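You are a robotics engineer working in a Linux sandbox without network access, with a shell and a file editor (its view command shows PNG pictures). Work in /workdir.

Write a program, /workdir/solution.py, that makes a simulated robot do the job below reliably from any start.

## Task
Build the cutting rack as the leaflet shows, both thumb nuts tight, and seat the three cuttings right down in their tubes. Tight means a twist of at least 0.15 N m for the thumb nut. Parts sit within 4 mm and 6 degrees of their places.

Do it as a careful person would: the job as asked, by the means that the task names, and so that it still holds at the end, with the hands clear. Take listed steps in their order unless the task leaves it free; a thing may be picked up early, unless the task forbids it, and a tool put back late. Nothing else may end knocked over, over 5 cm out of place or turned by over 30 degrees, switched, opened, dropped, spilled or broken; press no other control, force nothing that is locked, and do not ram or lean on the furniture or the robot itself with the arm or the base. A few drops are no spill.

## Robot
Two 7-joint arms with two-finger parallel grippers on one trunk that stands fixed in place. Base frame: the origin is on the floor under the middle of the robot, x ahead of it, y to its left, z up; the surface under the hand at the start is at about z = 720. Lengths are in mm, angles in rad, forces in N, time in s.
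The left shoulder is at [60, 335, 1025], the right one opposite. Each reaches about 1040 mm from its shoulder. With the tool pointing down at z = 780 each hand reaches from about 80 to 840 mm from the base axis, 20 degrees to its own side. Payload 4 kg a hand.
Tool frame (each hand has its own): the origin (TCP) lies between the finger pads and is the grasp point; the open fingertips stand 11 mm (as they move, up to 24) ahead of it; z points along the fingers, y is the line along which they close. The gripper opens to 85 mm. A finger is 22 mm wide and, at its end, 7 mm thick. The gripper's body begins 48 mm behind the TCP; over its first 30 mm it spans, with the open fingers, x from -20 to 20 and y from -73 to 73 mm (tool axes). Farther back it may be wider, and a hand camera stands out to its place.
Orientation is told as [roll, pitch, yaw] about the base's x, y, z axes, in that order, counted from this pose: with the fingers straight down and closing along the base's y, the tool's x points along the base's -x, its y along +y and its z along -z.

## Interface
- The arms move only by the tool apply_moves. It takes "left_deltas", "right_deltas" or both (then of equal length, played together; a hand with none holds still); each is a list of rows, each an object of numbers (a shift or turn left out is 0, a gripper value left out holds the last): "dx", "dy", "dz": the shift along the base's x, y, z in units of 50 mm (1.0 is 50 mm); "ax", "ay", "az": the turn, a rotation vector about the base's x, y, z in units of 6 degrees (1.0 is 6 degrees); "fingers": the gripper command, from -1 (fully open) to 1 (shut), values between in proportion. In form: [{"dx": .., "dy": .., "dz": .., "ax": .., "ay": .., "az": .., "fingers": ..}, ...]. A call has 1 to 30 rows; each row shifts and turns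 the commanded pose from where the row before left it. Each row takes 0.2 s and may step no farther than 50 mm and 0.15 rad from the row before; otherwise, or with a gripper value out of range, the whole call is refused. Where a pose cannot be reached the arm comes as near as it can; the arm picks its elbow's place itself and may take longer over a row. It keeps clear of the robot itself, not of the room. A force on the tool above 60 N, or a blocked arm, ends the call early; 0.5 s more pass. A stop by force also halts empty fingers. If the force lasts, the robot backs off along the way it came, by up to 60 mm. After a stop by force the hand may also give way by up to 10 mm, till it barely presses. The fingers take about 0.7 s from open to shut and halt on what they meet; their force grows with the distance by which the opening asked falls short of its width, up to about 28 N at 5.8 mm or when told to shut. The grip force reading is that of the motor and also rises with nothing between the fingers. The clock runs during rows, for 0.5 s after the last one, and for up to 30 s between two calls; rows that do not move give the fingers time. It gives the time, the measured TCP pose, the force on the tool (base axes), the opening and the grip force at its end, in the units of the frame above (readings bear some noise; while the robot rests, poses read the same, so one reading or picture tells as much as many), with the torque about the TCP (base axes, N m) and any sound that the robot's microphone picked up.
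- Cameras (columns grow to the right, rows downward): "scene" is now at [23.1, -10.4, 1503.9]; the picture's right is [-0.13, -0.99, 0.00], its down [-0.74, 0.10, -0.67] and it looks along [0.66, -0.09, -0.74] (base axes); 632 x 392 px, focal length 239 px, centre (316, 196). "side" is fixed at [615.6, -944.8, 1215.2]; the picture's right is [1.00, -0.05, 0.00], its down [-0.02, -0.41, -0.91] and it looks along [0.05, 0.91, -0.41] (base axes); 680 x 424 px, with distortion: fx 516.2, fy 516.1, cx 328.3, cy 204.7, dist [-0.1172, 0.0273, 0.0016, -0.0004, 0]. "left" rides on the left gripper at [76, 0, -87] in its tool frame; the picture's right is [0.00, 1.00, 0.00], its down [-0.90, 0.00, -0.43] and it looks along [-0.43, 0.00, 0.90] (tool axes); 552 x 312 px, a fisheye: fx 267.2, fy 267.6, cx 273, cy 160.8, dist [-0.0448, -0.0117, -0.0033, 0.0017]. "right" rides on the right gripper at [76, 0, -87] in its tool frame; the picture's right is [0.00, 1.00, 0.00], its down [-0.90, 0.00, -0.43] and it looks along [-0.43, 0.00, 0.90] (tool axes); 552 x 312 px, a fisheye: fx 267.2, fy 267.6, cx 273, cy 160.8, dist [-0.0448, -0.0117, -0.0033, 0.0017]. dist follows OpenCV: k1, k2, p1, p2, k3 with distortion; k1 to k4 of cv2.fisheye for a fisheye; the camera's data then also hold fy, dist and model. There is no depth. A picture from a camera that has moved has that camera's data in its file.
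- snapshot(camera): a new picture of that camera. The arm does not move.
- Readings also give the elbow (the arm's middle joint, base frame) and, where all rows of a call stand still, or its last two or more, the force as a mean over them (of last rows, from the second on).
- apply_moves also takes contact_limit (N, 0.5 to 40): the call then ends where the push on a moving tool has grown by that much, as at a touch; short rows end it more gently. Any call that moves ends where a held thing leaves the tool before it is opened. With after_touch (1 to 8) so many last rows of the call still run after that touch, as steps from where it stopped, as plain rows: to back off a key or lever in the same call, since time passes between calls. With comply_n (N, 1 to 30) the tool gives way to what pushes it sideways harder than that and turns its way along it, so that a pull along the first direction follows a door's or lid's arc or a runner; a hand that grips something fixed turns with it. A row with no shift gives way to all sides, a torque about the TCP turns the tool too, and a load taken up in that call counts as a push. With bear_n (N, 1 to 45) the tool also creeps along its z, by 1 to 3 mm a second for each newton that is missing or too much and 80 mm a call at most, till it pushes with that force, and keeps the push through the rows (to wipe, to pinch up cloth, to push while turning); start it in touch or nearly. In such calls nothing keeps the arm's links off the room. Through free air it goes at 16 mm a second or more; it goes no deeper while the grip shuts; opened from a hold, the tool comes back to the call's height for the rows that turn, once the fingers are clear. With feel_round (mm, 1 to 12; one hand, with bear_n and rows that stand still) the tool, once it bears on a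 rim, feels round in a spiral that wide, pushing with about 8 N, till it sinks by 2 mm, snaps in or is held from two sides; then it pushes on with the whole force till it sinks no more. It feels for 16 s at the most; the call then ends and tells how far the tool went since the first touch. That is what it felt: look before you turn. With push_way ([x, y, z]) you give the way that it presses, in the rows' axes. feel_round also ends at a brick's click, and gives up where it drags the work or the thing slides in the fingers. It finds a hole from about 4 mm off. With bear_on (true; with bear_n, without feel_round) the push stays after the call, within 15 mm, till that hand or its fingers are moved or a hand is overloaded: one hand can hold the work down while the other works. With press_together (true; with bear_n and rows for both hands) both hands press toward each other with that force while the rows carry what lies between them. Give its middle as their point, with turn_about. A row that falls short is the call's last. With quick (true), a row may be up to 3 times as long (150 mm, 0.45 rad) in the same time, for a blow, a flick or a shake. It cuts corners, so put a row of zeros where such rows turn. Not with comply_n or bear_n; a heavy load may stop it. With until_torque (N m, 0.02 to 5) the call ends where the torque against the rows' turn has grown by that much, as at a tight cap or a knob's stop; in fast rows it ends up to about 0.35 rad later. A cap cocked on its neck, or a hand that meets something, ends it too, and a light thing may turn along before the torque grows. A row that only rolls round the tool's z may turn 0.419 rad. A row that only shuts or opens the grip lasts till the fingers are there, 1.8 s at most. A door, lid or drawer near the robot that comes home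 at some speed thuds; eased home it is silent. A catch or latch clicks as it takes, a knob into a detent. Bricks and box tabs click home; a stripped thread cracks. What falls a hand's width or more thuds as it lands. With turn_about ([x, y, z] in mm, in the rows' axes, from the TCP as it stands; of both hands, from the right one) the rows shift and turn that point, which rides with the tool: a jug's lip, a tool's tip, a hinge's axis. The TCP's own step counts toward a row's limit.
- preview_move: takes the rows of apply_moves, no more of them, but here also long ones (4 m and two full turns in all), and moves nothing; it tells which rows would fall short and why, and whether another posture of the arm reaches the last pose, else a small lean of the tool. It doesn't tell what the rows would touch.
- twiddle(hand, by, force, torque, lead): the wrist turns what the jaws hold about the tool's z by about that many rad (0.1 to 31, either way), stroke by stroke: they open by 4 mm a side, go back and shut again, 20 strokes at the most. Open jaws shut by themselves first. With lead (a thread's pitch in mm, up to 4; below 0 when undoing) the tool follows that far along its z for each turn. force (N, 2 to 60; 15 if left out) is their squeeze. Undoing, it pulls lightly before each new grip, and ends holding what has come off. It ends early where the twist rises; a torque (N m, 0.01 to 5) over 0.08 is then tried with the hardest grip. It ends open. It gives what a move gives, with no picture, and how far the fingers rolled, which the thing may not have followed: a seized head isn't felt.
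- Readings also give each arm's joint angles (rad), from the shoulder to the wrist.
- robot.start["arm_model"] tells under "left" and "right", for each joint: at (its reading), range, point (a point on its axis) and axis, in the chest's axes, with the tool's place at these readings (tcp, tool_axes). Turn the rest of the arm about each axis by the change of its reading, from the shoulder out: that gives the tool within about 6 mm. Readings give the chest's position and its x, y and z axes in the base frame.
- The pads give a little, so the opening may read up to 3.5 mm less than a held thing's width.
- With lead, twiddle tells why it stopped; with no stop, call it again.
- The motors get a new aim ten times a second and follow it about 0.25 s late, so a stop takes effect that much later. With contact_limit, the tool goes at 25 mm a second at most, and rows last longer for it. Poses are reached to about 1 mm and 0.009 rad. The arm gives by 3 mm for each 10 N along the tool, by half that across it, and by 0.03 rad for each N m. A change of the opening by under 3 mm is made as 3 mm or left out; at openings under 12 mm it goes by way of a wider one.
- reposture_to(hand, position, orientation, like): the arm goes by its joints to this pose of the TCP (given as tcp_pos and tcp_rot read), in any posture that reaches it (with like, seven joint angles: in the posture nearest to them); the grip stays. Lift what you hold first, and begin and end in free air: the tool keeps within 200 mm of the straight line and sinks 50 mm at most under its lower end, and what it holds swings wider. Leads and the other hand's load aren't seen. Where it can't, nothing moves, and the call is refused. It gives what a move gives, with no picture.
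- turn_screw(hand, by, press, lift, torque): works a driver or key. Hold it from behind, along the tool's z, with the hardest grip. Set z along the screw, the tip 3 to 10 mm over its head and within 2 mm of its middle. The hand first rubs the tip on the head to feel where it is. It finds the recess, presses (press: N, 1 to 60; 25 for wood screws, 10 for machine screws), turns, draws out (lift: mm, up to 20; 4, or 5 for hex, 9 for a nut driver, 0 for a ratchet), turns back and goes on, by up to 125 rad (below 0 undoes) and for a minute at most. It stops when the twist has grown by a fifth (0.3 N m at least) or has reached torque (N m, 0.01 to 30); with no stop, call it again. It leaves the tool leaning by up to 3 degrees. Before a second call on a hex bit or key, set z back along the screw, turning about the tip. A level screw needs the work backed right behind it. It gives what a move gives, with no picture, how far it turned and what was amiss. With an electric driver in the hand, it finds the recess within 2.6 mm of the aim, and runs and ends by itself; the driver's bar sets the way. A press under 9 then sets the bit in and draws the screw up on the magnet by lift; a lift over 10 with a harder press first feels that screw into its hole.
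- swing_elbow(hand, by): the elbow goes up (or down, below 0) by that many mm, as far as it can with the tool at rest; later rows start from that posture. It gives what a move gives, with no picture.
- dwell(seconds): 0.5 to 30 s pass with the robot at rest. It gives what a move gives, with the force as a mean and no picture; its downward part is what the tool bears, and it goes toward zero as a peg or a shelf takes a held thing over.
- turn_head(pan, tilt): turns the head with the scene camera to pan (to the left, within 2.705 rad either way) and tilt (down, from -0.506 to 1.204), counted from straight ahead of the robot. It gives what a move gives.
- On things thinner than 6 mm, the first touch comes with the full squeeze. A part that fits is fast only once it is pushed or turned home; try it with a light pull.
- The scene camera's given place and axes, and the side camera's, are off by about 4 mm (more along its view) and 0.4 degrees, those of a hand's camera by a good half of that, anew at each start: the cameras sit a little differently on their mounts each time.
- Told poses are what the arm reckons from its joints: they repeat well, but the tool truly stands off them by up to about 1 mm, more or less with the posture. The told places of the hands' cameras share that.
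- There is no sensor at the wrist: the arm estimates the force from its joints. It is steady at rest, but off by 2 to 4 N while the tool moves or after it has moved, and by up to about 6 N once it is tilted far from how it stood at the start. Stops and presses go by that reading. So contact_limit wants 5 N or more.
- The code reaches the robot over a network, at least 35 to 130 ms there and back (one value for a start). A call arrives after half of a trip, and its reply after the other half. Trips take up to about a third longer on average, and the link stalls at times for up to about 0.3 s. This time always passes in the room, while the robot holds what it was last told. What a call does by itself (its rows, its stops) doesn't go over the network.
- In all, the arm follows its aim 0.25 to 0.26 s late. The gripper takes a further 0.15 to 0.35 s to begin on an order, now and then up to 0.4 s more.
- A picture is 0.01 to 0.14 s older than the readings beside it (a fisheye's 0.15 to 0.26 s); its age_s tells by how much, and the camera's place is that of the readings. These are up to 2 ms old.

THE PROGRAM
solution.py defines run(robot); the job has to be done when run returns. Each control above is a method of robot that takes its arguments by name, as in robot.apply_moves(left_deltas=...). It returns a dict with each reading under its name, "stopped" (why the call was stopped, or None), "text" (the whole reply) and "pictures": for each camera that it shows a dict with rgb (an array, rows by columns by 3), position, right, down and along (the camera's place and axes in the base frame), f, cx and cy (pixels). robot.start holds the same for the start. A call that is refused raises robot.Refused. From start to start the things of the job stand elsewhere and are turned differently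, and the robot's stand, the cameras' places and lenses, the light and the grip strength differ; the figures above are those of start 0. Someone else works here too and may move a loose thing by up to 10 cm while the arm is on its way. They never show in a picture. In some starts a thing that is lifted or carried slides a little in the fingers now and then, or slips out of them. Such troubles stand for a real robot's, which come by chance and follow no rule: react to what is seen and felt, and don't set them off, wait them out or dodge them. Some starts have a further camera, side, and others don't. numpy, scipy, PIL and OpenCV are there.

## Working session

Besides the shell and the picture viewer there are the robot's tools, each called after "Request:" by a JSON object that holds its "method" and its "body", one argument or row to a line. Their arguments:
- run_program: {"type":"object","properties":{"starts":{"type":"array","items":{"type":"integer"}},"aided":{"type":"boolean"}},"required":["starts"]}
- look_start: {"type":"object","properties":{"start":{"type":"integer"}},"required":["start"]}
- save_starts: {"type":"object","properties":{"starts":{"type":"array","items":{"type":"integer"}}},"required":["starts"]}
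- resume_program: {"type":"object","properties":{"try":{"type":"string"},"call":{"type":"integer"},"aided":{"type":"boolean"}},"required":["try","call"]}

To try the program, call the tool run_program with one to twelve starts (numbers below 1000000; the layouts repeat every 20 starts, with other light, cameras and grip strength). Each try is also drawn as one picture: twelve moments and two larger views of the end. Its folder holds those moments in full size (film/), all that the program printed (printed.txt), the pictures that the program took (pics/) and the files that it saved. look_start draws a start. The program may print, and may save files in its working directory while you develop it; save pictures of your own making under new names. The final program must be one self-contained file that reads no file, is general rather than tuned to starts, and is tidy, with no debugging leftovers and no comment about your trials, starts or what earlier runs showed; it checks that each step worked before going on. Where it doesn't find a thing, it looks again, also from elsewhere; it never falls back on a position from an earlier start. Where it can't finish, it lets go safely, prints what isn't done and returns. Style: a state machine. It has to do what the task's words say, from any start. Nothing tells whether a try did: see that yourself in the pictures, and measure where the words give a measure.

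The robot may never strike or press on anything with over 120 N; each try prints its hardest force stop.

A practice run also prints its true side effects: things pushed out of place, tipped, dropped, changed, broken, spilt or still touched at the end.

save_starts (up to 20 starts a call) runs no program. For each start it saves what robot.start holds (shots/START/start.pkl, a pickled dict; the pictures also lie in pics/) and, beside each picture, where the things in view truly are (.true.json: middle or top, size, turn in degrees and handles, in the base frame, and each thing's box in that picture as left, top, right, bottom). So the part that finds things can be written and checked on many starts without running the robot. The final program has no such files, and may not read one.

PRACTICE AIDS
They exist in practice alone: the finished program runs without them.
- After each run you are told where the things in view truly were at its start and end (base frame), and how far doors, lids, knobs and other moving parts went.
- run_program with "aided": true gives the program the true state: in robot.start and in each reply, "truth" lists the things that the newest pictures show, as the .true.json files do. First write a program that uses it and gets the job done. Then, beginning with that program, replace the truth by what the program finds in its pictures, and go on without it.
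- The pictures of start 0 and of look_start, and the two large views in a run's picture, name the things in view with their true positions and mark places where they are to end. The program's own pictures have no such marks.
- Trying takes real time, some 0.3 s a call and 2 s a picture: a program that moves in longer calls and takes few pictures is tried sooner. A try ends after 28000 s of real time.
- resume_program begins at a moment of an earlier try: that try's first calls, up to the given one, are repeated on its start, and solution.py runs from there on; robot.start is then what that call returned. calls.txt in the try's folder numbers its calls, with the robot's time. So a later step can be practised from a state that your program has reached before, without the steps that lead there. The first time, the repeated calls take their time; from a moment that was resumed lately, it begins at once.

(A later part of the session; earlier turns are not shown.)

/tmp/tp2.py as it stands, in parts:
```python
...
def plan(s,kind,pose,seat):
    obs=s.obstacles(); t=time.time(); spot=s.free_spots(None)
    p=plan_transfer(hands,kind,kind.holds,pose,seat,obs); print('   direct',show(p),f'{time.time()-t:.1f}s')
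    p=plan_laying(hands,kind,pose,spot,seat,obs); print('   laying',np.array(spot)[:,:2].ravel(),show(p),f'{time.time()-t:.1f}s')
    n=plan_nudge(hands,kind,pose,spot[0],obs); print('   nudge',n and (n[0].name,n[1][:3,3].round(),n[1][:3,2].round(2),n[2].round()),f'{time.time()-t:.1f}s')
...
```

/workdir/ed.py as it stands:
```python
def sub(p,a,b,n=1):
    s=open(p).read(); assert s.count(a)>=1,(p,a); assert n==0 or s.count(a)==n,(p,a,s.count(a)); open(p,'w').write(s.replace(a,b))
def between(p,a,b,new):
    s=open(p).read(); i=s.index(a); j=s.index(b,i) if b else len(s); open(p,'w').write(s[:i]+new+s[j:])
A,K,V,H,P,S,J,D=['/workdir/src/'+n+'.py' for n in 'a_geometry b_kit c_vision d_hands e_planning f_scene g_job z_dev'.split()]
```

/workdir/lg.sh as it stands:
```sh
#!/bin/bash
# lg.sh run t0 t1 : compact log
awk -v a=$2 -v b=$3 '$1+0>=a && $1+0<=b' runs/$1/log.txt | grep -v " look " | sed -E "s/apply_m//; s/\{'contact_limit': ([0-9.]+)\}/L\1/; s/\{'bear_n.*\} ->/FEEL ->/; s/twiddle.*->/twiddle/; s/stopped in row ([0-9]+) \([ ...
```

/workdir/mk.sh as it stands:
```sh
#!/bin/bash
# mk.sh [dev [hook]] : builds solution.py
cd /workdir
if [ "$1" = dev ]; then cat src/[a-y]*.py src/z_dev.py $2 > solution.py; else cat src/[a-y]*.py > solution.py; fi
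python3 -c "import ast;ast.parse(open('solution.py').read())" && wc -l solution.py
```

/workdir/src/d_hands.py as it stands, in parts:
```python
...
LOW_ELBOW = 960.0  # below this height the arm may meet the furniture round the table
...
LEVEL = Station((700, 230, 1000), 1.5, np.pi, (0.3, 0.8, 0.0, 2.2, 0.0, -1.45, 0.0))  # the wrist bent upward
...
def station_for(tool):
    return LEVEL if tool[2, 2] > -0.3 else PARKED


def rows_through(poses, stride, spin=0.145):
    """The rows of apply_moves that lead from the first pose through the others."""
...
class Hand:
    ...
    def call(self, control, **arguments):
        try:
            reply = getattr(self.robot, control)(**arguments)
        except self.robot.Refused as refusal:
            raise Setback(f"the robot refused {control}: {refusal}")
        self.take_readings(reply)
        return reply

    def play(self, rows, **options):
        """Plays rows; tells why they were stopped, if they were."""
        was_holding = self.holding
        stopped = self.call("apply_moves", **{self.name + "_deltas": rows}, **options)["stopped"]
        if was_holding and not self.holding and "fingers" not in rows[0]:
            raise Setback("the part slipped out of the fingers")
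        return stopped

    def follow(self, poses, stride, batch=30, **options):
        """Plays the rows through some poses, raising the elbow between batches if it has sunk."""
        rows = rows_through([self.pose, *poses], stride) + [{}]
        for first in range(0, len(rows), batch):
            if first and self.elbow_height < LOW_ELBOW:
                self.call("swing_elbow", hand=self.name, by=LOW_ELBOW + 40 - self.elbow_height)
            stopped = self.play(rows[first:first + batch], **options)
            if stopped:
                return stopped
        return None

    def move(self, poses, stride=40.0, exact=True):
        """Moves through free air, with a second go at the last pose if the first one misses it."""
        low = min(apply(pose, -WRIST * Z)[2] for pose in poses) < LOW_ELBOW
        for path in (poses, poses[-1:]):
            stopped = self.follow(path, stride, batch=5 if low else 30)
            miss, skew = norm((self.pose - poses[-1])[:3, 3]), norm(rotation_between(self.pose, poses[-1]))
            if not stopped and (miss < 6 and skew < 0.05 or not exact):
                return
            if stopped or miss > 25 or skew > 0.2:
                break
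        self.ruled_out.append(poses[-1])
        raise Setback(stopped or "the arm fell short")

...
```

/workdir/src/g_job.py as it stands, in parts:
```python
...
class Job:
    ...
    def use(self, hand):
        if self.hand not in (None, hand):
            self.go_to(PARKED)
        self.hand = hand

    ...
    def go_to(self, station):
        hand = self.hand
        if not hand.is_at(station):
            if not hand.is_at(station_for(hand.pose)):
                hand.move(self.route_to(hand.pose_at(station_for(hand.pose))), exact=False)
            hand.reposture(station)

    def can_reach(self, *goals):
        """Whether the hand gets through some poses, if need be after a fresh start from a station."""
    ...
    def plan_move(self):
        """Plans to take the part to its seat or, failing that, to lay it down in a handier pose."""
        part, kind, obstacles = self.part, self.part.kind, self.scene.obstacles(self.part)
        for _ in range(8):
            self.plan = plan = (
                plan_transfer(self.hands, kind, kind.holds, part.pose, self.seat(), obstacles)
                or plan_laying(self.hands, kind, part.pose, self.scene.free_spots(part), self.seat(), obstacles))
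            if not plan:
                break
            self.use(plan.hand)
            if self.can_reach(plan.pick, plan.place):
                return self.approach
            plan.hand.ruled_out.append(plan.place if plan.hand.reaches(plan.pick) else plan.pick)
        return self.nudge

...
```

```bash
cd /workdir && t=$(grep "PLAN_MOVE green" runs/041_start25/log.txt | head -1 | awk '{print $1}'); W=150 ./lg.sh 041_start25 $t 897 | grep -v " fit " | sed -E 's/ F \[.*//; s/\{.*\}//' | head -70
```

```text
 818.8 r 4 -> [690.8 -129.3 886.8] f[47 13 -87] y-2.88 j[0.1 0.7 -0.4 1.5 0.7 0.5 -0.6] e[339 -320 1340] w32.8
 818.8 VERIFY right tube
 818.8 PLAN_MOVE green cutting
 823.5 r 18 -> [449.1 -389.7 998.6] f[0 0 -100] y-2.60 j[-0.8 0.4 -0.9 1.7 0.3 1.2 0.4] e[158 -441 1419] w32.8
 831.5 r repostu 0  -> [700.4 -229.9 999.5] f[
 831.5 plan right 1.34 [597.4 -368.8 793.3] [96. 26. -0.] [702.4 -33.9 852.6] [97. 26. -0.] w 25 goal [719.1 -29.5 839.6] ruled out [0, 0]
 831.5 APPROACH green cutting
 832.9 r 1 -> [700.5 -229.9 999.4] f[100 0 -7] y-3.14 j[0.4 0.8 0.1 2.2 -0.3 -1.3 -0. ] e[331 -225 1329] w52.7
 834.8 r 5 -> [650.3 -280.6 931. ] f[99 9 -6] y-3.06 j[0.2 1. 0.2 2.4 -0. -1.7 -0.2] e[405 -259 1254] w52.7
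 836.7 r 5 -> [598.6 -346.3 868.3] f[98 20 -3] y-2.95 j[-0.2 1.3 0.1 2.4 0.5 -2.1 0.1] e[452 -420 1150] w52.7
 838.3 r 5 -> [553.3 -380.6 793.6] f[96 26 0] y-2.88 j[-0.6 1.5 0. 2.3 1. -2. 0.5] e[407 -567 1048] w52.7
 839.1 r 1 -> [553.5 -380.5 793.9] f[96 26 0] y-2.88 j[-0.6 1.5 0. 2.3 1. -2. 0.5] e[407 -567 1049] w52.7
 839.1 PICK green cutting
 840.3 r 2 -> [562.3 -378.2 792.8] f[97 26 0] y-2.88 j[-0.6 1.5 -0. 2.2 0.9 -1.9 0.5] e[404 -571 1052] w52.7
 843.5 r 13 L7.0 -> [595.9 -368.2 792.7] f[96 26 0] y-2.88 j[-0.7 1.5 -0.2 2.2 0.9 -1.7 0.6] e[378 -604 1055] w52.7
 845.4 r 1 -> [595.9 -368.8 792.6] f[97 26 0] y-2.88 j[-0.7 1.5 -0.2 2.2 0.9 -1.7 0.6] e[378 -604 1055] w25.2
 845.4 ALIGN green cutting
 847.9 r 5 -> [610. -325.1 894.8] f[96 26 0] y-2.87 j[-0.6 1.3 -0.4 2.4 0.7 -1.7 0.6] e[381 -568 1156] w25.2
 850.3 r 5 -> [638.6 -234.6 867.2] f[96 26 0] y-2.88 j[-0.4 1.4 -0.5 2.3 0.5 -1.7 0.7] e[440 -490 1110] w25.2
 851.9 r 5 -> [673.6 -123. 899.6] f[96 26 0] y-2.88 j[-0.2 1.3 -0.7 2.1 0.2 -1.7 0.7] e[461 -398 1132] w25.2
 853.5 r 5 -> [702.2 -33.3 920.9] f[96 26 0] y-2.87 j[0. 1.3 -0.8 1.9 -0. -1.6 0.8] e[465 -332 1140] w25.2
 854.4 r 1 -> [702.2 -33.6 920.6] f[96 26 0] y-2.87 j[0. 1.3 -0.8 1.9 -0. -1.6 0.8] e[465 -333 1140] w25.2
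 856.0 r 3 -> [700.3 -34.5 909.4] f[97 26 1] y-2.86 j[0. 1.3 -0.8 1.9 0. -1.6 0.8] e[468 -324 1129] w25.2
 856.0 INSERT green cutting
 861.0 r 22 L9.0 -> [701.4 -34.4 851.5] f[97 25 2] y-2.85 j[0.1 1.5 -0.7 1.9 0.1 -1.7 0.8] e[477 -313 1075] w25.2
 862.6 r 1 -> [701.6 -34.3 849.4] f[97 25 2] y-2.85 j[0.1 1.5 -0.7 1.9 0.1 -1.7 0.8] e[478 -312 1073] w53.6
 864.2 r 5 -> [657.7 -46.2 848.3] f[97 25 2] y-2.85 j[0.1 1.5 -0.7 2. 0.1 -1.8 0.8] e[478 -311 1065] w53.6
 864.2 VERIFY green cutting
 864.2 PLAN_MOVE pink cutting
 864.2 plan right 1.39 [597.3 -433.8 792.3] [100. 1. -0.] [702.3 -79.9 852.6] [97. 26. -0.] w 25 goal [719. -75.5 839.6] ruled out [0, 0]
 864.2 APPROACH pink cutting
 867.5 r 5 -> [633.1 -136.1 834.7] f[98 20 1] y-2.92 j[-0.1 1.5 -0.6 2.2 0.2 -1.9 0.7] e[478 -365 1053] w53.6
 869.1 r 5 -> [601.2 -250.2 852.2] f[99 13 0] y-3.00 j[-0.3 1.5 -0.5 2.4 0.4 -2. 0.7] e[460 -453 1066] w53.6
 870.7 r 5 -> [591.1 -369.7 846.1] f[100 6 0] y-3.09 j[-0.8 1.5 -0.5 2.4 0.7 -1.8 0.9] e[363 -622 1040] w53.6
 872.3 r 5 -> [552.2 -433.3 791.4] f[100 1 0] y-3.13 j[-1. 1.7 -0.4 2.3 0.9 -1.7 0.9] e[284 -684 982] w53.6
 873.2 r 1 -> [551.9 -433.1 791.4] f[100 1 0] y-3.13 j[-1. 1.7 -0.4 2.3 0.9 -1.7 0.9] e[284 -684 982] w53.6
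 873.2 PICK pink cutting
 874.3 r 2 -> [561.6 -433.5 792.2] f[100 1 0] y-3.13 j[-1. 1.7 -0.4 2.3 0.9 -1.7 0.9] e[288 -682 987] w53.6
 877.5 r 13 L7.0 -> [596.4 -433.4 792.4] f[100 1 0] y-3.13 j[-0.9 1.6 -0.5 2.2 0.8 -1.6 0.8] e[303 -673 1001] w53.6
 879.5 r 1 -> [596.4 -433.5 792.2] f[100 1 0] y-3.13 j[-0.9 1.6 -0.5 2.2 0.8 -1.6 0.8] e[303 -673 998] w24.8
 879.5 ALIGN pink cutting
 881.3 r 5 -> [615.9 -366.9 856.6] f[100 6 0] y-3.08 j[-0.8 1.5 -0.7 2.3 0.6 -1.7 0.9] e[350 -634 1044] w24.8
 883.7 r 5 -> [648.7 -257.9 872.9] f[99 14 -1] y-3.01 j[-0.6 1.5 -0.8 2.3 0.4 -1.7 1. ] e[413 -558 1042] w24.8
 885.3 r 5 -> [681.9 -146.6 913. ] f[98 21 -1] y-2.93 j[-0.3 1.5 -1. 2.1 0.2 -1.6 1. ] e[452 -477 1070] w24.8
 886.9 r 5 -> [701.4 -81.3 920.7] f[97 26 0] y-2.88 j[-0.2 1.5 -1. 2. 0.1 -1.5 1. ] e[466 -429 1074] w24.8
 888.8 r 4 -> [701.1 -80.1 915.6] f[97 25 5] y-2.90 j[-0.2 1.5 -1. 2. 0.2 -1.6 1. ] e[469 -425 1054] w24.8
 890.4 r 3 -> [701.2 -80.5 905.5] f[96 26 5] y-2.89 j[-0.2 1.5 -1. 2. 0.3 -1.6 1. ] e[469 -426 1047] w24.8
 890.4 INSERT pink cutting
 895.5 r 22 L9.0 -> [702.8 -80.3 847.2] f[96 26 5] y-2.89 j[-0.2 1.6 -0.9 1.9 0.4 -1.6 1. ] e[471 -418 1001] w24.8
```

```bash
cd /workdir && python3 - <<'E'
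from ed import *
between(H,"    def follow(self","    def move(self",'''    def follow(self, poses, stride, batch=30, **options):
        """Plays the rows through some poses; between batches it raises a low elbow, or stops if that goes on sinking."""
        rows, before = rows_through([self.pose, *poses], stride) + [{}], self.elbow_height
        for first in range(0, len(rows), batch):
            if first and self.elbow_height < LOW_ELBOW:
                self.call("swing_elbow", hand=self.name, by=LOW_ELBOW + 40 - self.elbow_height)
                if self.elbow_height < min(before - 10, LOW_ELBOW + 20):
                    return "the elbow sinks too low"
            before = self.elbow_height
            stopped = self.play(rows[first:first + batch], **options)
            if stopped:
                return stopped
        return None

''')
sub(J,'''            self.use(plan.hand)
            if self.can_reach(plan.pick, plan.place):
''','''            self.use(plan.hand)
            if station_for(plan.pick) is LEVEL:
                self.go_to(LEVEL)
            if self.can_reach(plan.pick, plan.place):
''')
E
./mk.sh dev; for r in 20 25 26 28; do grep -n "PLAN_MOVE green" runs/041_start$r/log.txt | head -1; done; grep -n -B1 -A1 " 818.8 s" runs/041_start25/calls.txt
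```

```text
1926 solution.py
378: 780.9 PLAN_MOVE green cutting
399: 818.8 PLAN_MOVE green cutting
530:1101.1 PLAN_MOVE green cutting
387: 819.9 PLAN_MOVE green cutting
243-243 817.4 s apply_moves
244:244 818.8 s apply_moves
245-245 818.9 s snapshot
```

```bash
cd /workdir && for r in runs/035* runs/040* runs/041*; do echo $r $(tail -1 $r/log.txt); done; ls -la --time-style=full-iso runs/041*/log.txt
```

```text
runs/035_start20 1036.9 real 1599 cpu 186
runs/035_start21 969.2 real 1503 cpu 32
runs/035_start22 1443.9 real 1998 cpu 155
runs/035_start24 980.7 real 1614 cpu 32
runs/035_start25 1091.8 real 1621 cpu 61
runs/035_start26 1269.0 real 2002 cpu 36
runs/035_start28 1073.7 real 1598 cpu 33
runs/035_start32 1685.2 real 2381 cpu 261
runs/040_start20 1089.0 real 1783 cpu 24
runs/040_start21 1165.1 real 1981 cpu 67
runs/040_start24 1192.9 real 1963 cpu 32
runs/040_start25 1393.2 real 2206 cpu 34
runs/040_start26 1942.0 real 3370 cpu 158
runs/040_start28 2306.2 real 3829 cpu 37
runs/041_start20 987.9 real 1724 cpu 30
runs/041_start25 979.3 real 1639 cpu 30
runs/041_start26 1245.5 real 2248 cpu 31
runs/041_start28 1144.9 real 1895 cpu 31
-rw-r--r-- 1 agent agent 76987 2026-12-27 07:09:21.817331488 +0000 runs/041_start20/log.txt
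-rw-r--r-- 1 agent agent 74711 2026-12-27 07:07:59.389328475 +0000 runs/041_start25/log.txt
-rw-r--r-- 1 agent agent 93807 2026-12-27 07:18:07.617350706 +0000 runs/041_start26/log.txt
-rw-r--r-- 1 agent agent 87277 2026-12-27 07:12:15.061337820 +0000 runs/041_start28/log.txt
```

Request:
{"method": "run_program", "body": {
  "starts": [100,101,102,103,104,105,106,107,108,109,110,111],
  "aided": true
}}

```text
start 100: the program ran to its end; ended at 985 s after 358 calls; force stops 0; side effects: none; picture: runs/042_start100/film.png
truly, at the start (base frame, mm): rack upright middle [703.0, 235.0, 777.0], turned -90.0 degrees; rack upright middle [703.0, 160.0, 777.0], turned -90.0 degrees; tube rail middle [848.0, -75.0, 749.0], turned -90.0 degrees; rooting tube middle [698.0, -290.0, 778.0], turned -90.0 degrees; rooting tube middle [698.0, -359.0, 778.0], turned -90.0 degrees; rooting tube middle [698.0, -428.0, 778.0], turned -90.0 degrees; ivy cutting middle [612.0, -363.0, 779.0], turned -90.0 degrees; nerve plant cutting middle [613.0, -432.0, 775.0], turned -90.0 degrees; peperomia cutting middle [615.0, -296.0, 780.0], turned -90.0 degrees; thumb nut middle [608.0, 235.0, 739.0], turned -90.0 degrees; thumb nut middle [608.0, 160.0, 739.0], turned -90.0 degrees; cutting rack base middle [718.0, -75.0, 742.0], turned -90.0 degrees; cutting rack board middle [728.0, -75.0, 749.0], turned -90.0 degrees
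truly, at the end (base frame, mm): rack upright middle [715.0, 14.0, 785.0], turned -91.0 degrees; rack upright middle [715.0, -166.0, 786.0], turned -91.0 degrees; tube rail middle [713.0, -76.0, 817.0], turned -90.0 degrees; rooting tube middle [716.0, -30.0, 793.0], turned -74.0 degrees; rooting tube middle [715.0, -76.0, 793.0], turned -59.0 degrees; rooting tube middle [716.0, -122.0, 793.0], turned -60.0 degrees; ivy cutting middle [713.0, -29.0, 839.0], turned -90.0 degrees; nerve plant cutting middle [713.0, -75.0, 836.0], turned -89.0 degrees; peperomia cutting middle [715.0, -121.0, 841.0], turned -65.0 degrees; thumb nut middle [712.0, 14.0, 829.0], turned -129.0 degrees; thumb nut middle [712.0, -166.0, 829.0], turned -117.0 degrees
right thumb nut: stands up to 0.25 N m
left thumb nut: stands up to 0.26 N m
pink cutting: the elbow sinks too low
The rack is built, both nuts are tight and the cuttings are seated.

start 101: the program ran to its end; ended at 2312 s after 819 calls; force stops 0; side effects: none; picture: runs/042_start101/film.png
truly, at the start (base frame, mm): rack upright middle [703.0, 235.0, 777.0], turned -90.0 degrees; rack upright middle [703.0, 160.0, 777.0], turned -90.0 degrees; tube rail middle [848.0, -75.0, 749.0], turned -90.0 degrees; rooting tube middle [698.0, -290.0, 778.0], turned -90.0 degrees; rooting tube middle [698.0, -359.0, 778.0], turned -90.0 degrees; rooting tube middle [698.0, -428.0, 778.0], turned -90.0 degrees; ivy cutting middle [612.0, -363.0, 779.0], turned -90.0 degrees; nerve plant cutting middle [613.0, -432.0, 775.0], turned -90.0 degrees; peperomia cutting middle [615.0, -296.0, 780.0], turned -90.0 degrees; thumb nut middle [608.0, 235.0, 739.0], turned -90.0 degrees; thumb nut middle [608.0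, 160.0, 739.0], turned -90.0 degrees; cutting rack base middle [718.0, -75.0, 742.0], turned -90.0 degrees; cutting rack board middle [728.0, -75.0, 749.0], turned -90.0 degrees
truly, at the end (base frame, mm): rack upright middle [718.0, 16.0, 783.0], turned -91.0 degrees; rack upright middle [718.0, -164.0, 783.0], turned -91.0 degrees; tube rail middle [718.0, -75.0, 815.0], turned -90.0 degrees; rooting tube middle [718.0, -28.0, 793.0], turned -75.0 degrees; rooting tube middle [718.0, -75.0, 793.0], turned -60.0 degrees; rooting tube middle [719.0, -121.0, 793.0], turned -60.0 degrees; ivy cutting middle [717.0, -26.0, 839.0], turned -91.0 degrees; nerve plant cutting middle [717.0, -74.0, 835.0], turned -86.0 degrees; peperomia cutting middle [721.0, -121.0, 840.0], turned -69.0 degrees; thumb nut middle [718.0, 16.0, 827.0], turned -137.0 degrees; thumb nut middle [718.0, -164.0, 827.0], turned -115.0 degrees
rail: the part slipped out of the fingers
rail: there is no room to take hold of the part
rail: there is no room to take hold of the part
rail: there is no room to take hold of the part
rail: there is no room to take hold of the part
rail: there is no room to take hold of the part
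rail: there is no room to take hold of the part
rail: there is no room to take hold of the part
rail: there is no room to take hold of the part
right thumb nut: stands up to 0.23 N m
left thumb nut: stands up to 0.27 N m
left tube: the part does not sit in its place
pink cutting: the elbow sinks too low
The rack is built, both nuts are tight and the cuttings are seated.

start 102: the program ran to its end; ended at 977 s after 361 calls; force stops 0; side effects: none; picture: runs/042_start102/film.png
truly, at the start (base frame, mm): rack upright middle [703.0, 235.0, 777.0], turned -90.0 degrees; rack upright middle [703.0, 160.0, 777.0], turned -90.0 degrees; tube rail middle [848.0, -75.0, 749.0], turned -90.0 degrees; rooting tube middle [698.0, -290.0, 778.0], turned -90.0 degrees; rooting tube middle [698.0, -359.0, 778.0], turned -90.0 degrees; rooting tube middle [698.0, -428.0, 778.0], turned -90.0 degrees; ivy cutting middle [612.0, -363.0, 779.0], turned -90.0 degrees; nerve plant cutting middle [613.0, -432.0, 775.0], turned -90.0 degrees; peperomia cutting middle [615.0, -296.0, 780.0], turned -90.0 degrees; thumb nut middle [608.0, 235.0, 739.0], turned -90.0 degrees; thumb nut middle [608.0, 160.0, 739.0], turned -90.0 degrees; cutting rack base middle [718.0, -75.0, 742.0], turned -90.0 degrees; cutting rack board middle [728.0, -75.0, 749.0], turned -90.0 degrees
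truly, at the end (base frame, mm): rack upright middle [718.0, 15.0, 783.0], turned -91.0 degrees; rack upright middle [718.0, -164.0, 783.0], turned -91.0 degrees; tube rail middle [718.0, -75.0, 815.0], turned -90.0 degrees; rooting tube middle [718.0, -28.0, 793.0], turned -75.0 degrees; rooting tube middle [719.0, -75.0, 793.0], turned -60.0 degrees; rooting tube middle [718.0, -120.0, 793.0], turned -60.0 degrees; ivy cutting middle [718.0, -27.0, 839.0], turned -92.0 degrees; nerve plant cutting middle [718.0, -74.0, 835.0], turned -90.0 degrees; peperomia cutting middle [720.0, -119.0, 840.0], turned -39.0 degrees; thumb nut middle [718.0, 15.0, 827.0], turned -140.0 degrees; thumb nut middle [718.0, -164.0, 827.0], turned -142.0 degrees
right thumb nut: stands up to 0.43 N m
left thumb nut: stands up to 0.40 N m
pink cutting: the elbow sinks too low
yellow cutting: the fingers shut at 33.6 mm
yellow cutting: the fingers shut at 26.0 mm
The rack is built, both nuts are tight and the cuttings are seated.

start 103: the program ran to its end; ended at 1048 s after 374 calls; force stops 0; side effects: none; picture: runs/042_start103/film.png
truly, at the start (base frame, mm): rack upright middle [703.0, 235.0, 777.0], turned -90.0 degrees; rack upright middle [703.0, 160.0, 777.0], turned -90.0 degrees; tube rail middle [848.0, -75.0, 749.0], turned -90.0 degrees; rooting tube middle [698.0, -290.0, 778.0], turned -90.0 degrees; rooting tube middle [698.0, -359.0, 778.0], turned -90.0 degrees; rooting tube middle [698.0, -428.0, 778.0], turned -90.0 degrees; ivy cutting middle [612.0, -363.0, 779.0], turned -90.0 degrees; nerve plant cutting middle [613.0, -432.0, 775.0], turned -90.0 degrees; peperomia cutting middle [615.0, -296.0, 780.0], turned -90.0 degrees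; thumb nut middle [608.0, 235.0, 739.0], turned -90.0 degrees; thumb nut middle [608.0, 160.0, 739.0], turned -90.0 degrees; cutting rack base middle [718.0, -75.0, 742.0], turned -90.0 degrees; cutting rack board middle [728.0, -75.0, 749.0], turned -90.0 degrees
truly, at the end (base frame, mm): rack upright middle [717.0, 15.0, 783.0], turned -90.0 degrees; rack upright middle [718.0, -164.0, 783.0], turned -91.0 degrees; tube rail middle [717.0, -74.0, 815.0], turned -90.0 degrees; rooting tube middle [717.0, -28.0, 793.0], turned -75.0 degrees; rooting tube middle [717.0, -75.0, 793.0], turned -62.0 degrees; rooting tube middle [718.0, -120.0, 793.0], turned -60.0 degrees; ivy cutting middle [716.0, -26.0, 839.0], turned -91.0 degrees; nerve plant cutting middle [717.0, -74.0, 835.0], turned -99.0 degrees; peperomia cutting middle [720.0, -119.0, 840.0], turned -56.0 degrees; thumb nut middle [717.0, 15.0, 827.0], turned -100.0 degrees; thumb nut middle [718.0, -164.0, 827.0], turned -122.0 degrees
right thumb nut: stands up to 0.29 N m
left thumb nut: stands up to 0.42 N m
pink cutting: the elbow sinks too low
yellow cutting: the fingers shut at 25.5 mm
yellow cutting: the fingers shut at 33.7 mm
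The rack is built, both nuts are tight and the cuttings are seated.

start 104: the program ran to its end; ended at 1348 s after 483 calls; force stops 0; side effects: none; picture: runs/042_start104/film.png
truly, at the start (base frame, mm): rack upright middle [703.0, 235.0, 777.0], turned -90.0 degrees; rack upright middle [703.0, 160.0, 777.0], turned -90.0 degrees; tube rail middle [848.0, -75.0, 749.0], turned -90.0 degrees; rooting tube middle [698.0, -290.0, 778.0], turned -90.0 degrees; rooting tube middle [698.0, -359.0, 778.0], turned -90.0 degrees; rooting tube middle [698.0, -428.0, 778.0], turned -90.0 degrees; ivy cutting middle [612.0, -362.0, 779.0], turned -90.0 degrees; nerve plant cutting middle [613.0, -432.0, 775.0], turned -90.0 degrees; peperomia cutting middle [615.0, -295.0, 780.0], turned -90.0 degrees; thumb nut middle [608.0, 235.0, 739.0], turned -90.0 degrees; thumb nut middle [608.0, 160.0, 739.0], turned -90.0 degrees; cutting rack base middle [718.0, -75.0, 742.0], turned -90.0 degrees; cutting rack board middle [728.0, -75.0, 749.0], turned -90.0 degrees
truly, at the end (base frame, mm): rack upright middle [717.0, 15.0, 783.0], turned -91.0 degrees; rack upright middle [718.0, -164.0, 783.0], turned -91.0 degrees; tube rail middle [718.0, -75.0, 815.0], turned -90.0 degrees; rooting tube middle [717.0, -28.0, 793.0], turned -75.0 degrees; rooting tube middle [718.0, -75.0, 793.0], turned -60.0 degrees; rooting tube middle [717.0, -120.0, 793.0], turned -59.0 degrees; ivy cutting middle [717.0, -27.0, 839.0], turned -93.0 degrees; nerve plant cutting middle [717.0, -74.0, 835.0], turned -87.0 degrees; peperomia cutting middle [720.0, -120.0, 840.0], turned -67.0 degrees; thumb nut middle [717.0, 15.0, 827.0], turned -137.0 degrees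; thumb nut middle [718.0, -164.0, 827.0], turned -126.0 degrees
rail: the part slipped out of the fingers
rail: the fingers shut at 0.0 mm
rail: the part slipped out of the fingers
rail: the part is not where it was seen
right thumb nut: stands up to 0.39 N m
left thumb nut: stands up to 0.26 N m
pink cutting: the elbow sinks too low
The rack is built, both nuts are tight and the cuttings are seated.

start 105: the program ran to its end; ended at 1019 s after 376 calls; force stops 0; side effects: none; picture: runs/042_start105/film.png
truly, at the start (base frame, mm): rack upright middle [703.0, 235.0, 777.0], turned -90.0 degrees; rack upright middle [703.0, 160.0, 777.0], turned -90.0 degrees; tube rail middle [848.0, -75.0, 749.0], turned -90.0 degrees; rooting tube middle [698.0, -290.0, 778.0], turned -90.0 degrees; rooting tube middle [698.0, -359.0, 778.0], turned -90.0 degrees; rooting tube middle [698.0, -428.0, 778.0], turned -90.0 degrees; ivy cutting middle [612.0, -363.0, 779.0], turned -90.0 degrees; nerve plant cutting middle [613.0, -432.0, 775.0], turned -90.0 degrees; peperomia cutting middle [615.0, -296.0, 780.0], turned -90.0 degrees; thumb nut middle [608.0, 235.0, 739.0], turned -90.0 degrees; thumb nut middle [608.0, 160.0, 739.0], turned -90.0 degrees; cutting rack base middle [718.0, -75.0, 742.0], turned -90.0 degrees; cutting rack board middle [728.0, -75.0, 749.0], turned -90.0 degrees
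truly, at the end (base frame, mm): rack upright middle [717.0, 14.0, 783.0], turned -90.0 degrees; rack upright middle [718.0, -164.0, 783.0], turned -91.0 degrees; tube rail middle [717.0, -75.0, 815.0], turned -89.0 degrees; rooting tube middle [717.0, -29.0, 793.0], turned -75.0 degrees; rooting tube middle [718.0, -75.0, 793.0], turned -60.0 degrees; rooting tube middle [718.0, -121.0, 793.0], turned -60.0 degrees; ivy cutting middle [716.0, -28.0, 839.0], turned -64.0 degrees; nerve plant cutting middle [719.0, -74.0, 835.0], turned -89.0 degrees; peperomia cutting middle [721.0, -121.0, 840.0], turned -64.0 degrees; thumb nut middle [717.0, 14.0, 827.0], turned -126.0 degrees; thumb nut middle [718.0, -164.0, 827.0], turned -160.0 degrees
right thumb nut: the nut is not on its stud
right thumb nut: stands up to 0.58 N m
left thumb nut: stands up to 0.43 N m
green cutting: the fingers shut at 25.6 mm
pink cutting: the elbow sinks too low
The rack is built, both nuts are tight and the cuttings are seated.

start 106: the program ran to its end; ended at 1037 s after 381 calls; force stops 0; side effects: none; picture: runs/042_start106/film.png
truly, at the start (base frame, mm): rack upright middle [703.0, 235.0, 777.0], turned -90.0 degrees; rack upright middle [703.0, 160.0, 777.0], turned -90.0 degrees; tube rail middle [848.0, -75.0, 749.0], turned -90.0 degrees; rooting tube middle [698.0, -290.0, 778.0], turned -90.0 degrees; rooting tube middle [698.0, -359.0, 778.0], turned -90.0 degrees; rooting tube middle [698.0, -428.0, 778.0], turned -90.0 degrees; ivy cutting middle [612.0, -363.0, 779.0], turned -90.0 degrees; nerve plant cutting middle [613.0, -432.0, 775.0], turned -90.0 degrees; peperomia cutting middle [615.0, -296.0, 780.0], turned -90.0 degrees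; thumb nut middle [608.0, 235.0, 739.0], turned -90.0 degrees; thumb nut middle [608.0, 160.0, 739.0], turned -90.0 degrees; cutting rack base middle [718.0, -75.0, 742.0], turned -90.0 degrees; cutting rack board middle [728.0, -75.0, 749.0], turned -90.0 degrees
truly, at the end (base frame, mm): rack upright middle [572.0, -45.0, 769.0], turned -63.0 degrees; rack upright middle [651.0, -207.0, 769.0], turned -63.0 degrees; tube rail middle [588.0, -139.0, 753.0], turned -64.0 degrees; rooting tube middle [687.0, -41.0, 764.0], turned -72.0 degrees; rooting tube middle [662.0, -82.0, 758.0], turned -88.0 degrees; rooting tube middle [658.0, -146.0, 765.0], turned -74.0 degrees; ivy cutting middle [559.0, -106.0, 745.0], turned -26.0 degrees; nerve plant cutting middle [580.0, -147.0, 751.0], turned 95.0 degrees; peperomia cutting middle [615.0, -175.0, 759.0], turned -61.0 degrees; thumb nut middle [538.0, -62.0, 747.0], turned -37.0 degrees; thumb nut middle [617.0, -224.0, 746.0], turned -38.0 degrees; cutting rack base middle [718.0, -76.0, 742.0], turned -90.0 degrees; cutting rack board middle [728.0, -75.0, 749.0], turned -90.0 degrees
right thumb nut: the part slipped out of the fingers
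right thumb nut: stands up to 0.30 N m
left thumb nut: stands up to 0.27 N m
pink cutting: the elbow sinks too low
green cutting: the part no longer sits in its place
Traceback (most recent call last):
  File "solution.py", line 1922, in run
    job.run()
    ~~~~~~~^^
  File "solution.py", line 1379, in run
    state = state()
  File "solution.py", line 1912, in g
    r = f(self)
  File "solution.py", line 1553, in seek
    self.scene.follow_rack(views, rack_after(self.seated))
    ~~~~~~~~~~~~~~~~~~~~~~^^^^^^^^^^^^^^^^^^^^^^^^^^^^^^^^
  File "solution.py", line 1268, in follow_rack
    found = None if in_place else self.find_rack(views, rack)
                                  ~~~~~~~~~~~~~~^^^^^^^^^^^^^
  File "solution.py", line 1255, in find_rack
    found = search(rack, views, [shift(z=BASE.stand)], WORK_AREA + BOARD_THICKNESS * Z)
  File "solution.py", line 1906, in search
    _log("      search", kind.name, len(rests), f"{time.time()-t:.1f}s", "; ".join(f"{s:.2f} {np.round(apply(p, kind.model.centre)).astype(int)} t{np.degrees(tilt_of(p)):.0f}" for s, p in f[:4]), _true(kind, f[0][1]) if f else "")
                                                                                                                                                                                                    ~~~~~^^^^^^^^^^^^^^^
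  File "solution.py", line 1825, in _true
    ts = [t for t in _S["truth"] if _NAMES[kind.name] in t["name"]]
                                    ~~~~~~^^^^^^^^^^^
KeyError: 'rack'

start 107: the program ran to its end; ended at 1225 s after 480 calls; force stops 0; side effects: none; picture: runs/042_start107/film.png
truly, at the start (base frame, mm): rack upright middle [703.0, 235.0, 777.0], turned -90.0 degrees; rack upright middle [703.0, 160.0, 777.0], turned -90.0 degrees; tube rail middle [848.0, -75.0, 749.0], turned -90.0 degrees; rooting tube middle [698.0, -290.0, 778.0], turned -90.0 degrees; rooting tube middle [698.0, -359.0, 778.0], turned -90.0 degrees; rooting tube middle [698.0, -428.0, 778.0], turned -90.0 degrees; ivy cutting middle [612.0, -363.0, 779.0], turned -90.0 degrees; nerve plant cutting middle [613.0, -432.0, 775.0], turned -90.0 degrees; peperomia cutting middle [615.0, -296.0, 780.0], turned -90.0 degrees; thumb nut middle [608.0, 235.0, 739.0], turned -90.0 degrees; thumb nut middle [608.0, 160.0, 739.0], turned -90.0 degrees; cutting rack base middle [718.0, -75.0, 742.0], turned -90.0 degrees; cutting rack board middle [728.0, -75.0, 749.0], turned -90.0 degrees
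truly, at the end (base frame, mm): rack upright middle [718.0, 15.0, 783.0], turned -91.0 degrees; rack upright middle [718.0, -164.0, 783.0], turned -91.0 degrees; tube rail middle [718.0, -75.0, 815.0], turned -90.0 degrees; rooting tube middle [719.0, -28.0, 793.0], turned -75.0 degrees; rooting tube middle [719.0, -74.0, 793.0], turned -60.0 degrees; rooting tube middle [719.0, -120.0, 793.0], turned -60.0 degrees; ivy cutting middle [719.0, -27.0, 839.0], turned -115.0 degrees; nerve plant cutting middle [719.0, -73.0, 835.0], turned -87.0 degrees; peperomia cutting middle [721.0, -119.0, 840.0], turned -43.0 degrees; thumb nut middle [718.0, 15.0, 827.0], turned -120.0 degrees; thumb nut middle [718.0, -164.0, 827.0], turned -121.0 degrees
right thumb nut: stands up to 0.30 N m
left thumb nut: stands up to 0.27 N m
green cutting: the part slipped out of the fingers
green cutting: the part lies a little differently
green cutting: the arm fell short
green cutting: the robot refused reposture_to: it found no way there; nothing moved
pink cutting: the elbow sinks too low
yellow cutting: the fingers shut at 33.6 mm
yellow cutting: the fingers shut at 25.9 mm
The rack is built, both nuts are tight and the cuttings are seated.

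start 108: the program ran to its end; ended at 1016 s after 381 calls; force stops 0; side effects: none; picture: runs/042_start108/film.png
truly, at the start (base frame, mm): rack upright middle [703.0, 235.0, 777.0], turned -90.0 degrees; rack upright middle [703.0, 160.0, 777.0], turned -90.0 degrees; tube rail middle [848.0, -75.0, 749.0], turned -90.0 degrees; rooting tube middle [698.0, -290.0, 778.0], turned -90.0 degrees; rooting tube middle [698.0, -359.0, 778.0], turned -90.0 degrees; rooting tube middle [698.0, -428.0, 778.0], turned -90.0 degrees; ivy cutting middle [612.0, -363.0, 779.0], turned -90.0 degrees; nerve plant cutting middle [613.0, -432.0, 775.0], turned -90.0 degrees; peperomia cutting middle [615.0, -296.0, 780.0], turned -90.0 degrees; thumb nut middle [608.0, 235.0, 739.0], turned -90.0 degrees; thumb nut middle [608.0, 160.0, 739.0], turned -90.0 degrees; cutting rack base middle [718.0, -75.0, 742.0], turned -90.0 degrees; cutting rack board middle [728.0, -75.0, 749.0], turned -90.0 degrees
truly, at the end (base frame, mm): rack upright middle [718.0, 15.0, 783.0], turned -91.0 degrees; rack upright middle [718.0, -164.0, 783.0], turned -91.0 degrees; tube rail middle [718.0, -75.0, 815.0], turned -90.0 degrees; rooting tube middle [718.0, -29.0, 793.0], turned -74.0 degrees; rooting tube middle [718.0, -75.0, 793.0], turned -60.0 degrees; rooting tube middle [718.0, -121.0, 793.0], turned -91.0 degrees; ivy cutting middle [718.0, -28.0, 839.0], turned -92.0 degrees; nerve plant cutting middle [718.0, -74.0, 835.0], turned -89.0 degrees; peperomia cutting middle [720.0, -120.0, 840.0], turned -37.0 degrees; thumb nut middle [718.0, 15.0, 827.0], turned -119.0 degrees; thumb nut middle [718.0, -164.0, 827.0], turned -131.0 degrees
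right thumb nut: stands up to 0.30 N m
left thumb nut: stands up to 0.33 N m
right tube: the part does not sit in its place
pink cutting: the elbow sinks too low
yellow cutting: the fingers shut at 33.1 mm
The rack is built, both nuts are tight and the cuttings are seated.

start 109: the program ran to its end; ended at 1248 s after 466 calls; force stops 0; side effects: none; picture: runs/042_start109/film.png
truly, at the start (base frame, mm): rack upright middle [703.0, 235.0, 777.0], turned -90.0 degrees; rack upright middle [703.0, 160.0, 777.0], turned -90.0 degrees; tube rail middle [848.0, -75.0, 749.0], turned -90.0 degrees; rooting tube middle [698.0, -290.0, 778.0], turned -90.0 degrees; rooting tube middle [698.0, -359.0, 778.0], turned -90.0 degrees; rooting tube middle [698.0, -428.0, 778.0], turned -90.0 degrees; ivy cutting middle [612.0, -363.0, 779.0], turned -90.0 degrees; nerve plant cutting middle [613.0, -432.0, 775.0], turned -90.0 degrees; peperomia cutting middle [615.0, -296.0, 780.0], turned -90.0 degrees; thumb nut middle [608.0, 235.0, 739.0], turned -90.0 degrees; thumb nut middle [608.0, 160.0, 739.0], turned -90.0 degrees; cutting rack base middle [718.0, -75.0, 742.0], turned -90.0 degrees; cutting rack board middle [728.0, -75.0, 749.0], turned -90.0 degrees
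truly, at the end (base frame, mm): rack upright middle [718.0, 15.0, 783.0], turned -91.0 degrees; rack upright middle [718.0, -164.0, 783.0], turned -91.0 degrees; tube rail middle [718.0, -74.0, 815.0], turned -90.0 degrees; rooting tube middle [719.0, -29.0, 793.0], turned -75.0 degrees; rooting tube middle [718.0, -74.0, 793.0], turned -51.0 degrees; rooting tube middle [719.0, -121.0, 793.0], turned -60.0 degrees; ivy cutting middle [718.0, -27.0, 839.0], turned -91.0 degrees; nerve plant cutting middle [718.0, -73.0, 835.0], turned -89.0 degrees; peperomia cutting middle [721.0, -120.0, 840.0], turned -67.0 degrees; thumb nut middle [718.0, 15.0, 827.0], turned -135.0 degrees; thumb nut middle [718.0, -164.0, 827.0], turned -120.0 degrees
right thumb nut: stands up to 0.24 N m
left thumb nut: stands up to 0.24 N m
pink cutting: the elbow sinks too low
The rack is built, both nuts are tight and the cuttings are seated.

start 110: the program ran to its end; ended at 1026 s after 369 calls; force stops 0; side effects: none; picture: runs/042_start110/film.png
truly, at the start (base frame, mm): rack upright middle [703.0, 235.0, 777.0], turned -90.0 degrees; rack upright middle [703.0, 160.0, 777.0], turned -90.0 degrees; tube rail middle [848.0, -75.0, 749.0], turned -90.0 degrees; rooting tube middle [698.0, -290.0, 778.0], turned -90.0 degrees; rooting tube middle [698.0, -359.0, 778.0], turned -90.0 degrees; rooting tube middle [698.0, -428.0, 778.0], turned -90.0 degrees; ivy cutting middle [612.0, -363.0, 779.0], turned -90.0 degrees; nerve plant cutting middle [613.0, -432.0, 775.0], turned -90.0 degrees; peperomia cutting middle [615.0, -296.0, 780.0], turned -90.0 degrees; thumb nut middle [608.0, 235.0, 739.0], turned -90.0 degrees; thumb nut middle [608.0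, 160.0, 739.0], turned -90.0 degrees; cutting rack base middle [718.0, -75.0, 742.0], turned -90.0 degrees; cutting rack board middle [728.0, -75.0, 749.0], turned -90.0 degrees
truly, at the end (base frame, mm): rack upright middle [718.0, 14.0, 783.0], turned -91.0 degrees; rack upright middle [718.0, -165.0, 783.0], turned -91.0 degrees; tube rail middle [718.0, -76.0, 815.0], turned -89.0 degrees; rooting tube middle [719.0, -30.0, 793.0], turned -75.0 degrees; rooting tube middle [717.0, -75.0, 793.0], turned -59.0 degrees; rooting tube middle [718.0, -123.0, 793.0], turned -60.0 degrees; ivy cutting middle [718.0, -28.0, 839.0], turned -91.0 degrees; nerve plant cutting middle [718.0, -74.0, 835.0], turned -90.0 degrees; peperomia cutting middle [721.0, -123.0, 840.0], turned -66.0 degrees; thumb nut middle [718.0, 14.0, 827.0], turned -129.0 degrees; thumb nut middle [718.0, -165.0, 827.0], turned -118.0 degrees
right thumb nut: stands up to 0.31 N m
left thumb nut: the part does not sit in its place
left thumb nut: stands up to 0.30 N m
pink cutting: the elbow sinks too low
The rack is built, both nuts are tight and the cuttings are seated.

start 111: the program ran to its end; ended at 1457 s after 578 calls; force stops 0; side effects: none; picture: runs/042_start111/film.png
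truly, at the start (base frame, mm): rack upright middle [703.0, 235.0, 777.0], turned -90.0 degrees; rack upright middle [703.0, 160.0, 777.0], turned -90.0 degrees; tube rail middle [848.0, -75.0, 749.0], turned -90.0 degrees; rooting tube middle [698.0, -290.0, 778.0], turned -90.0 degrees; rooting tube middle [698.0, -359.0, 778.0], turned -90.0 degrees; rooting tube middle [698.0, -428.0, 778.0], turned -90.0 degrees; ivy cutting middle [612.0, -363.0, 779.0], turned -90.0 degrees; nerve plant cutting middle [613.0, -432.0, 775.0], turned -90.0 degrees; peperomia cutting middle [615.0, -296.0, 780.0], turned -90.0 degrees; thumb nut middle [608.0, 235.0, 739.0], turned -90.0 degrees; thumb nut middle [608.0, 160.0, 739.0], turned -90.0 degrees; cutting rack base middle [718.0, -75.0, 742.0], turned -90.0 degrees
truly, at the end (base frame, mm): rack upright middle [718.0, 16.0, 783.0], turned 88.0 degrees; rack upright middle [717.0, -165.0, 784.0], turned -91.0 degrees; tube rail middle [718.0, -75.0, 815.0], turned -90.0 degrees; rooting tube middle [717.0, -29.0, 793.0], turned -75.0 degrees; rooting tube middle [718.0, -75.0, 793.0], turned -54.0 degrees; rooting tube middle [718.0, -121.0, 793.0], turned -60.0 degrees; ivy cutting middle [717.0, -27.0, 839.0], turned -91.0 degrees; nerve plant cutting middle [718.0, -75.0, 835.0], turned -89.0 degrees; peperomia cutting middle [720.0, -119.0, 840.0], turned -39.0 degrees; thumb nut middle [718.0, 16.0, 827.0], turned -132.0 degrees; thumb nut middle [717.0, -165.0, 827.0], turned -123.0 degrees
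left upright: the arm fell short
left upright: the part slipped out of the fingers
left upright: stopped in row 3 (left hand): the arm was blocked; the commanded pose is now the measured one
left upright: stopped in row 2 (left hand): the arm was blocked; the commanded pose is now the measured one
left upright: stopped in row 2 (left hand): the arm was blocked; the commanded pose is now the measured one
right thumb nut: stands up to 0.25 N m
left thumb nut: stands up to 0.25 N m
pink cutting: the elbow sinks too low
yellow cutting: the fingers shut at 33.6 mm
The rack is built, both nuts are tight and the cuttings are seated.
```

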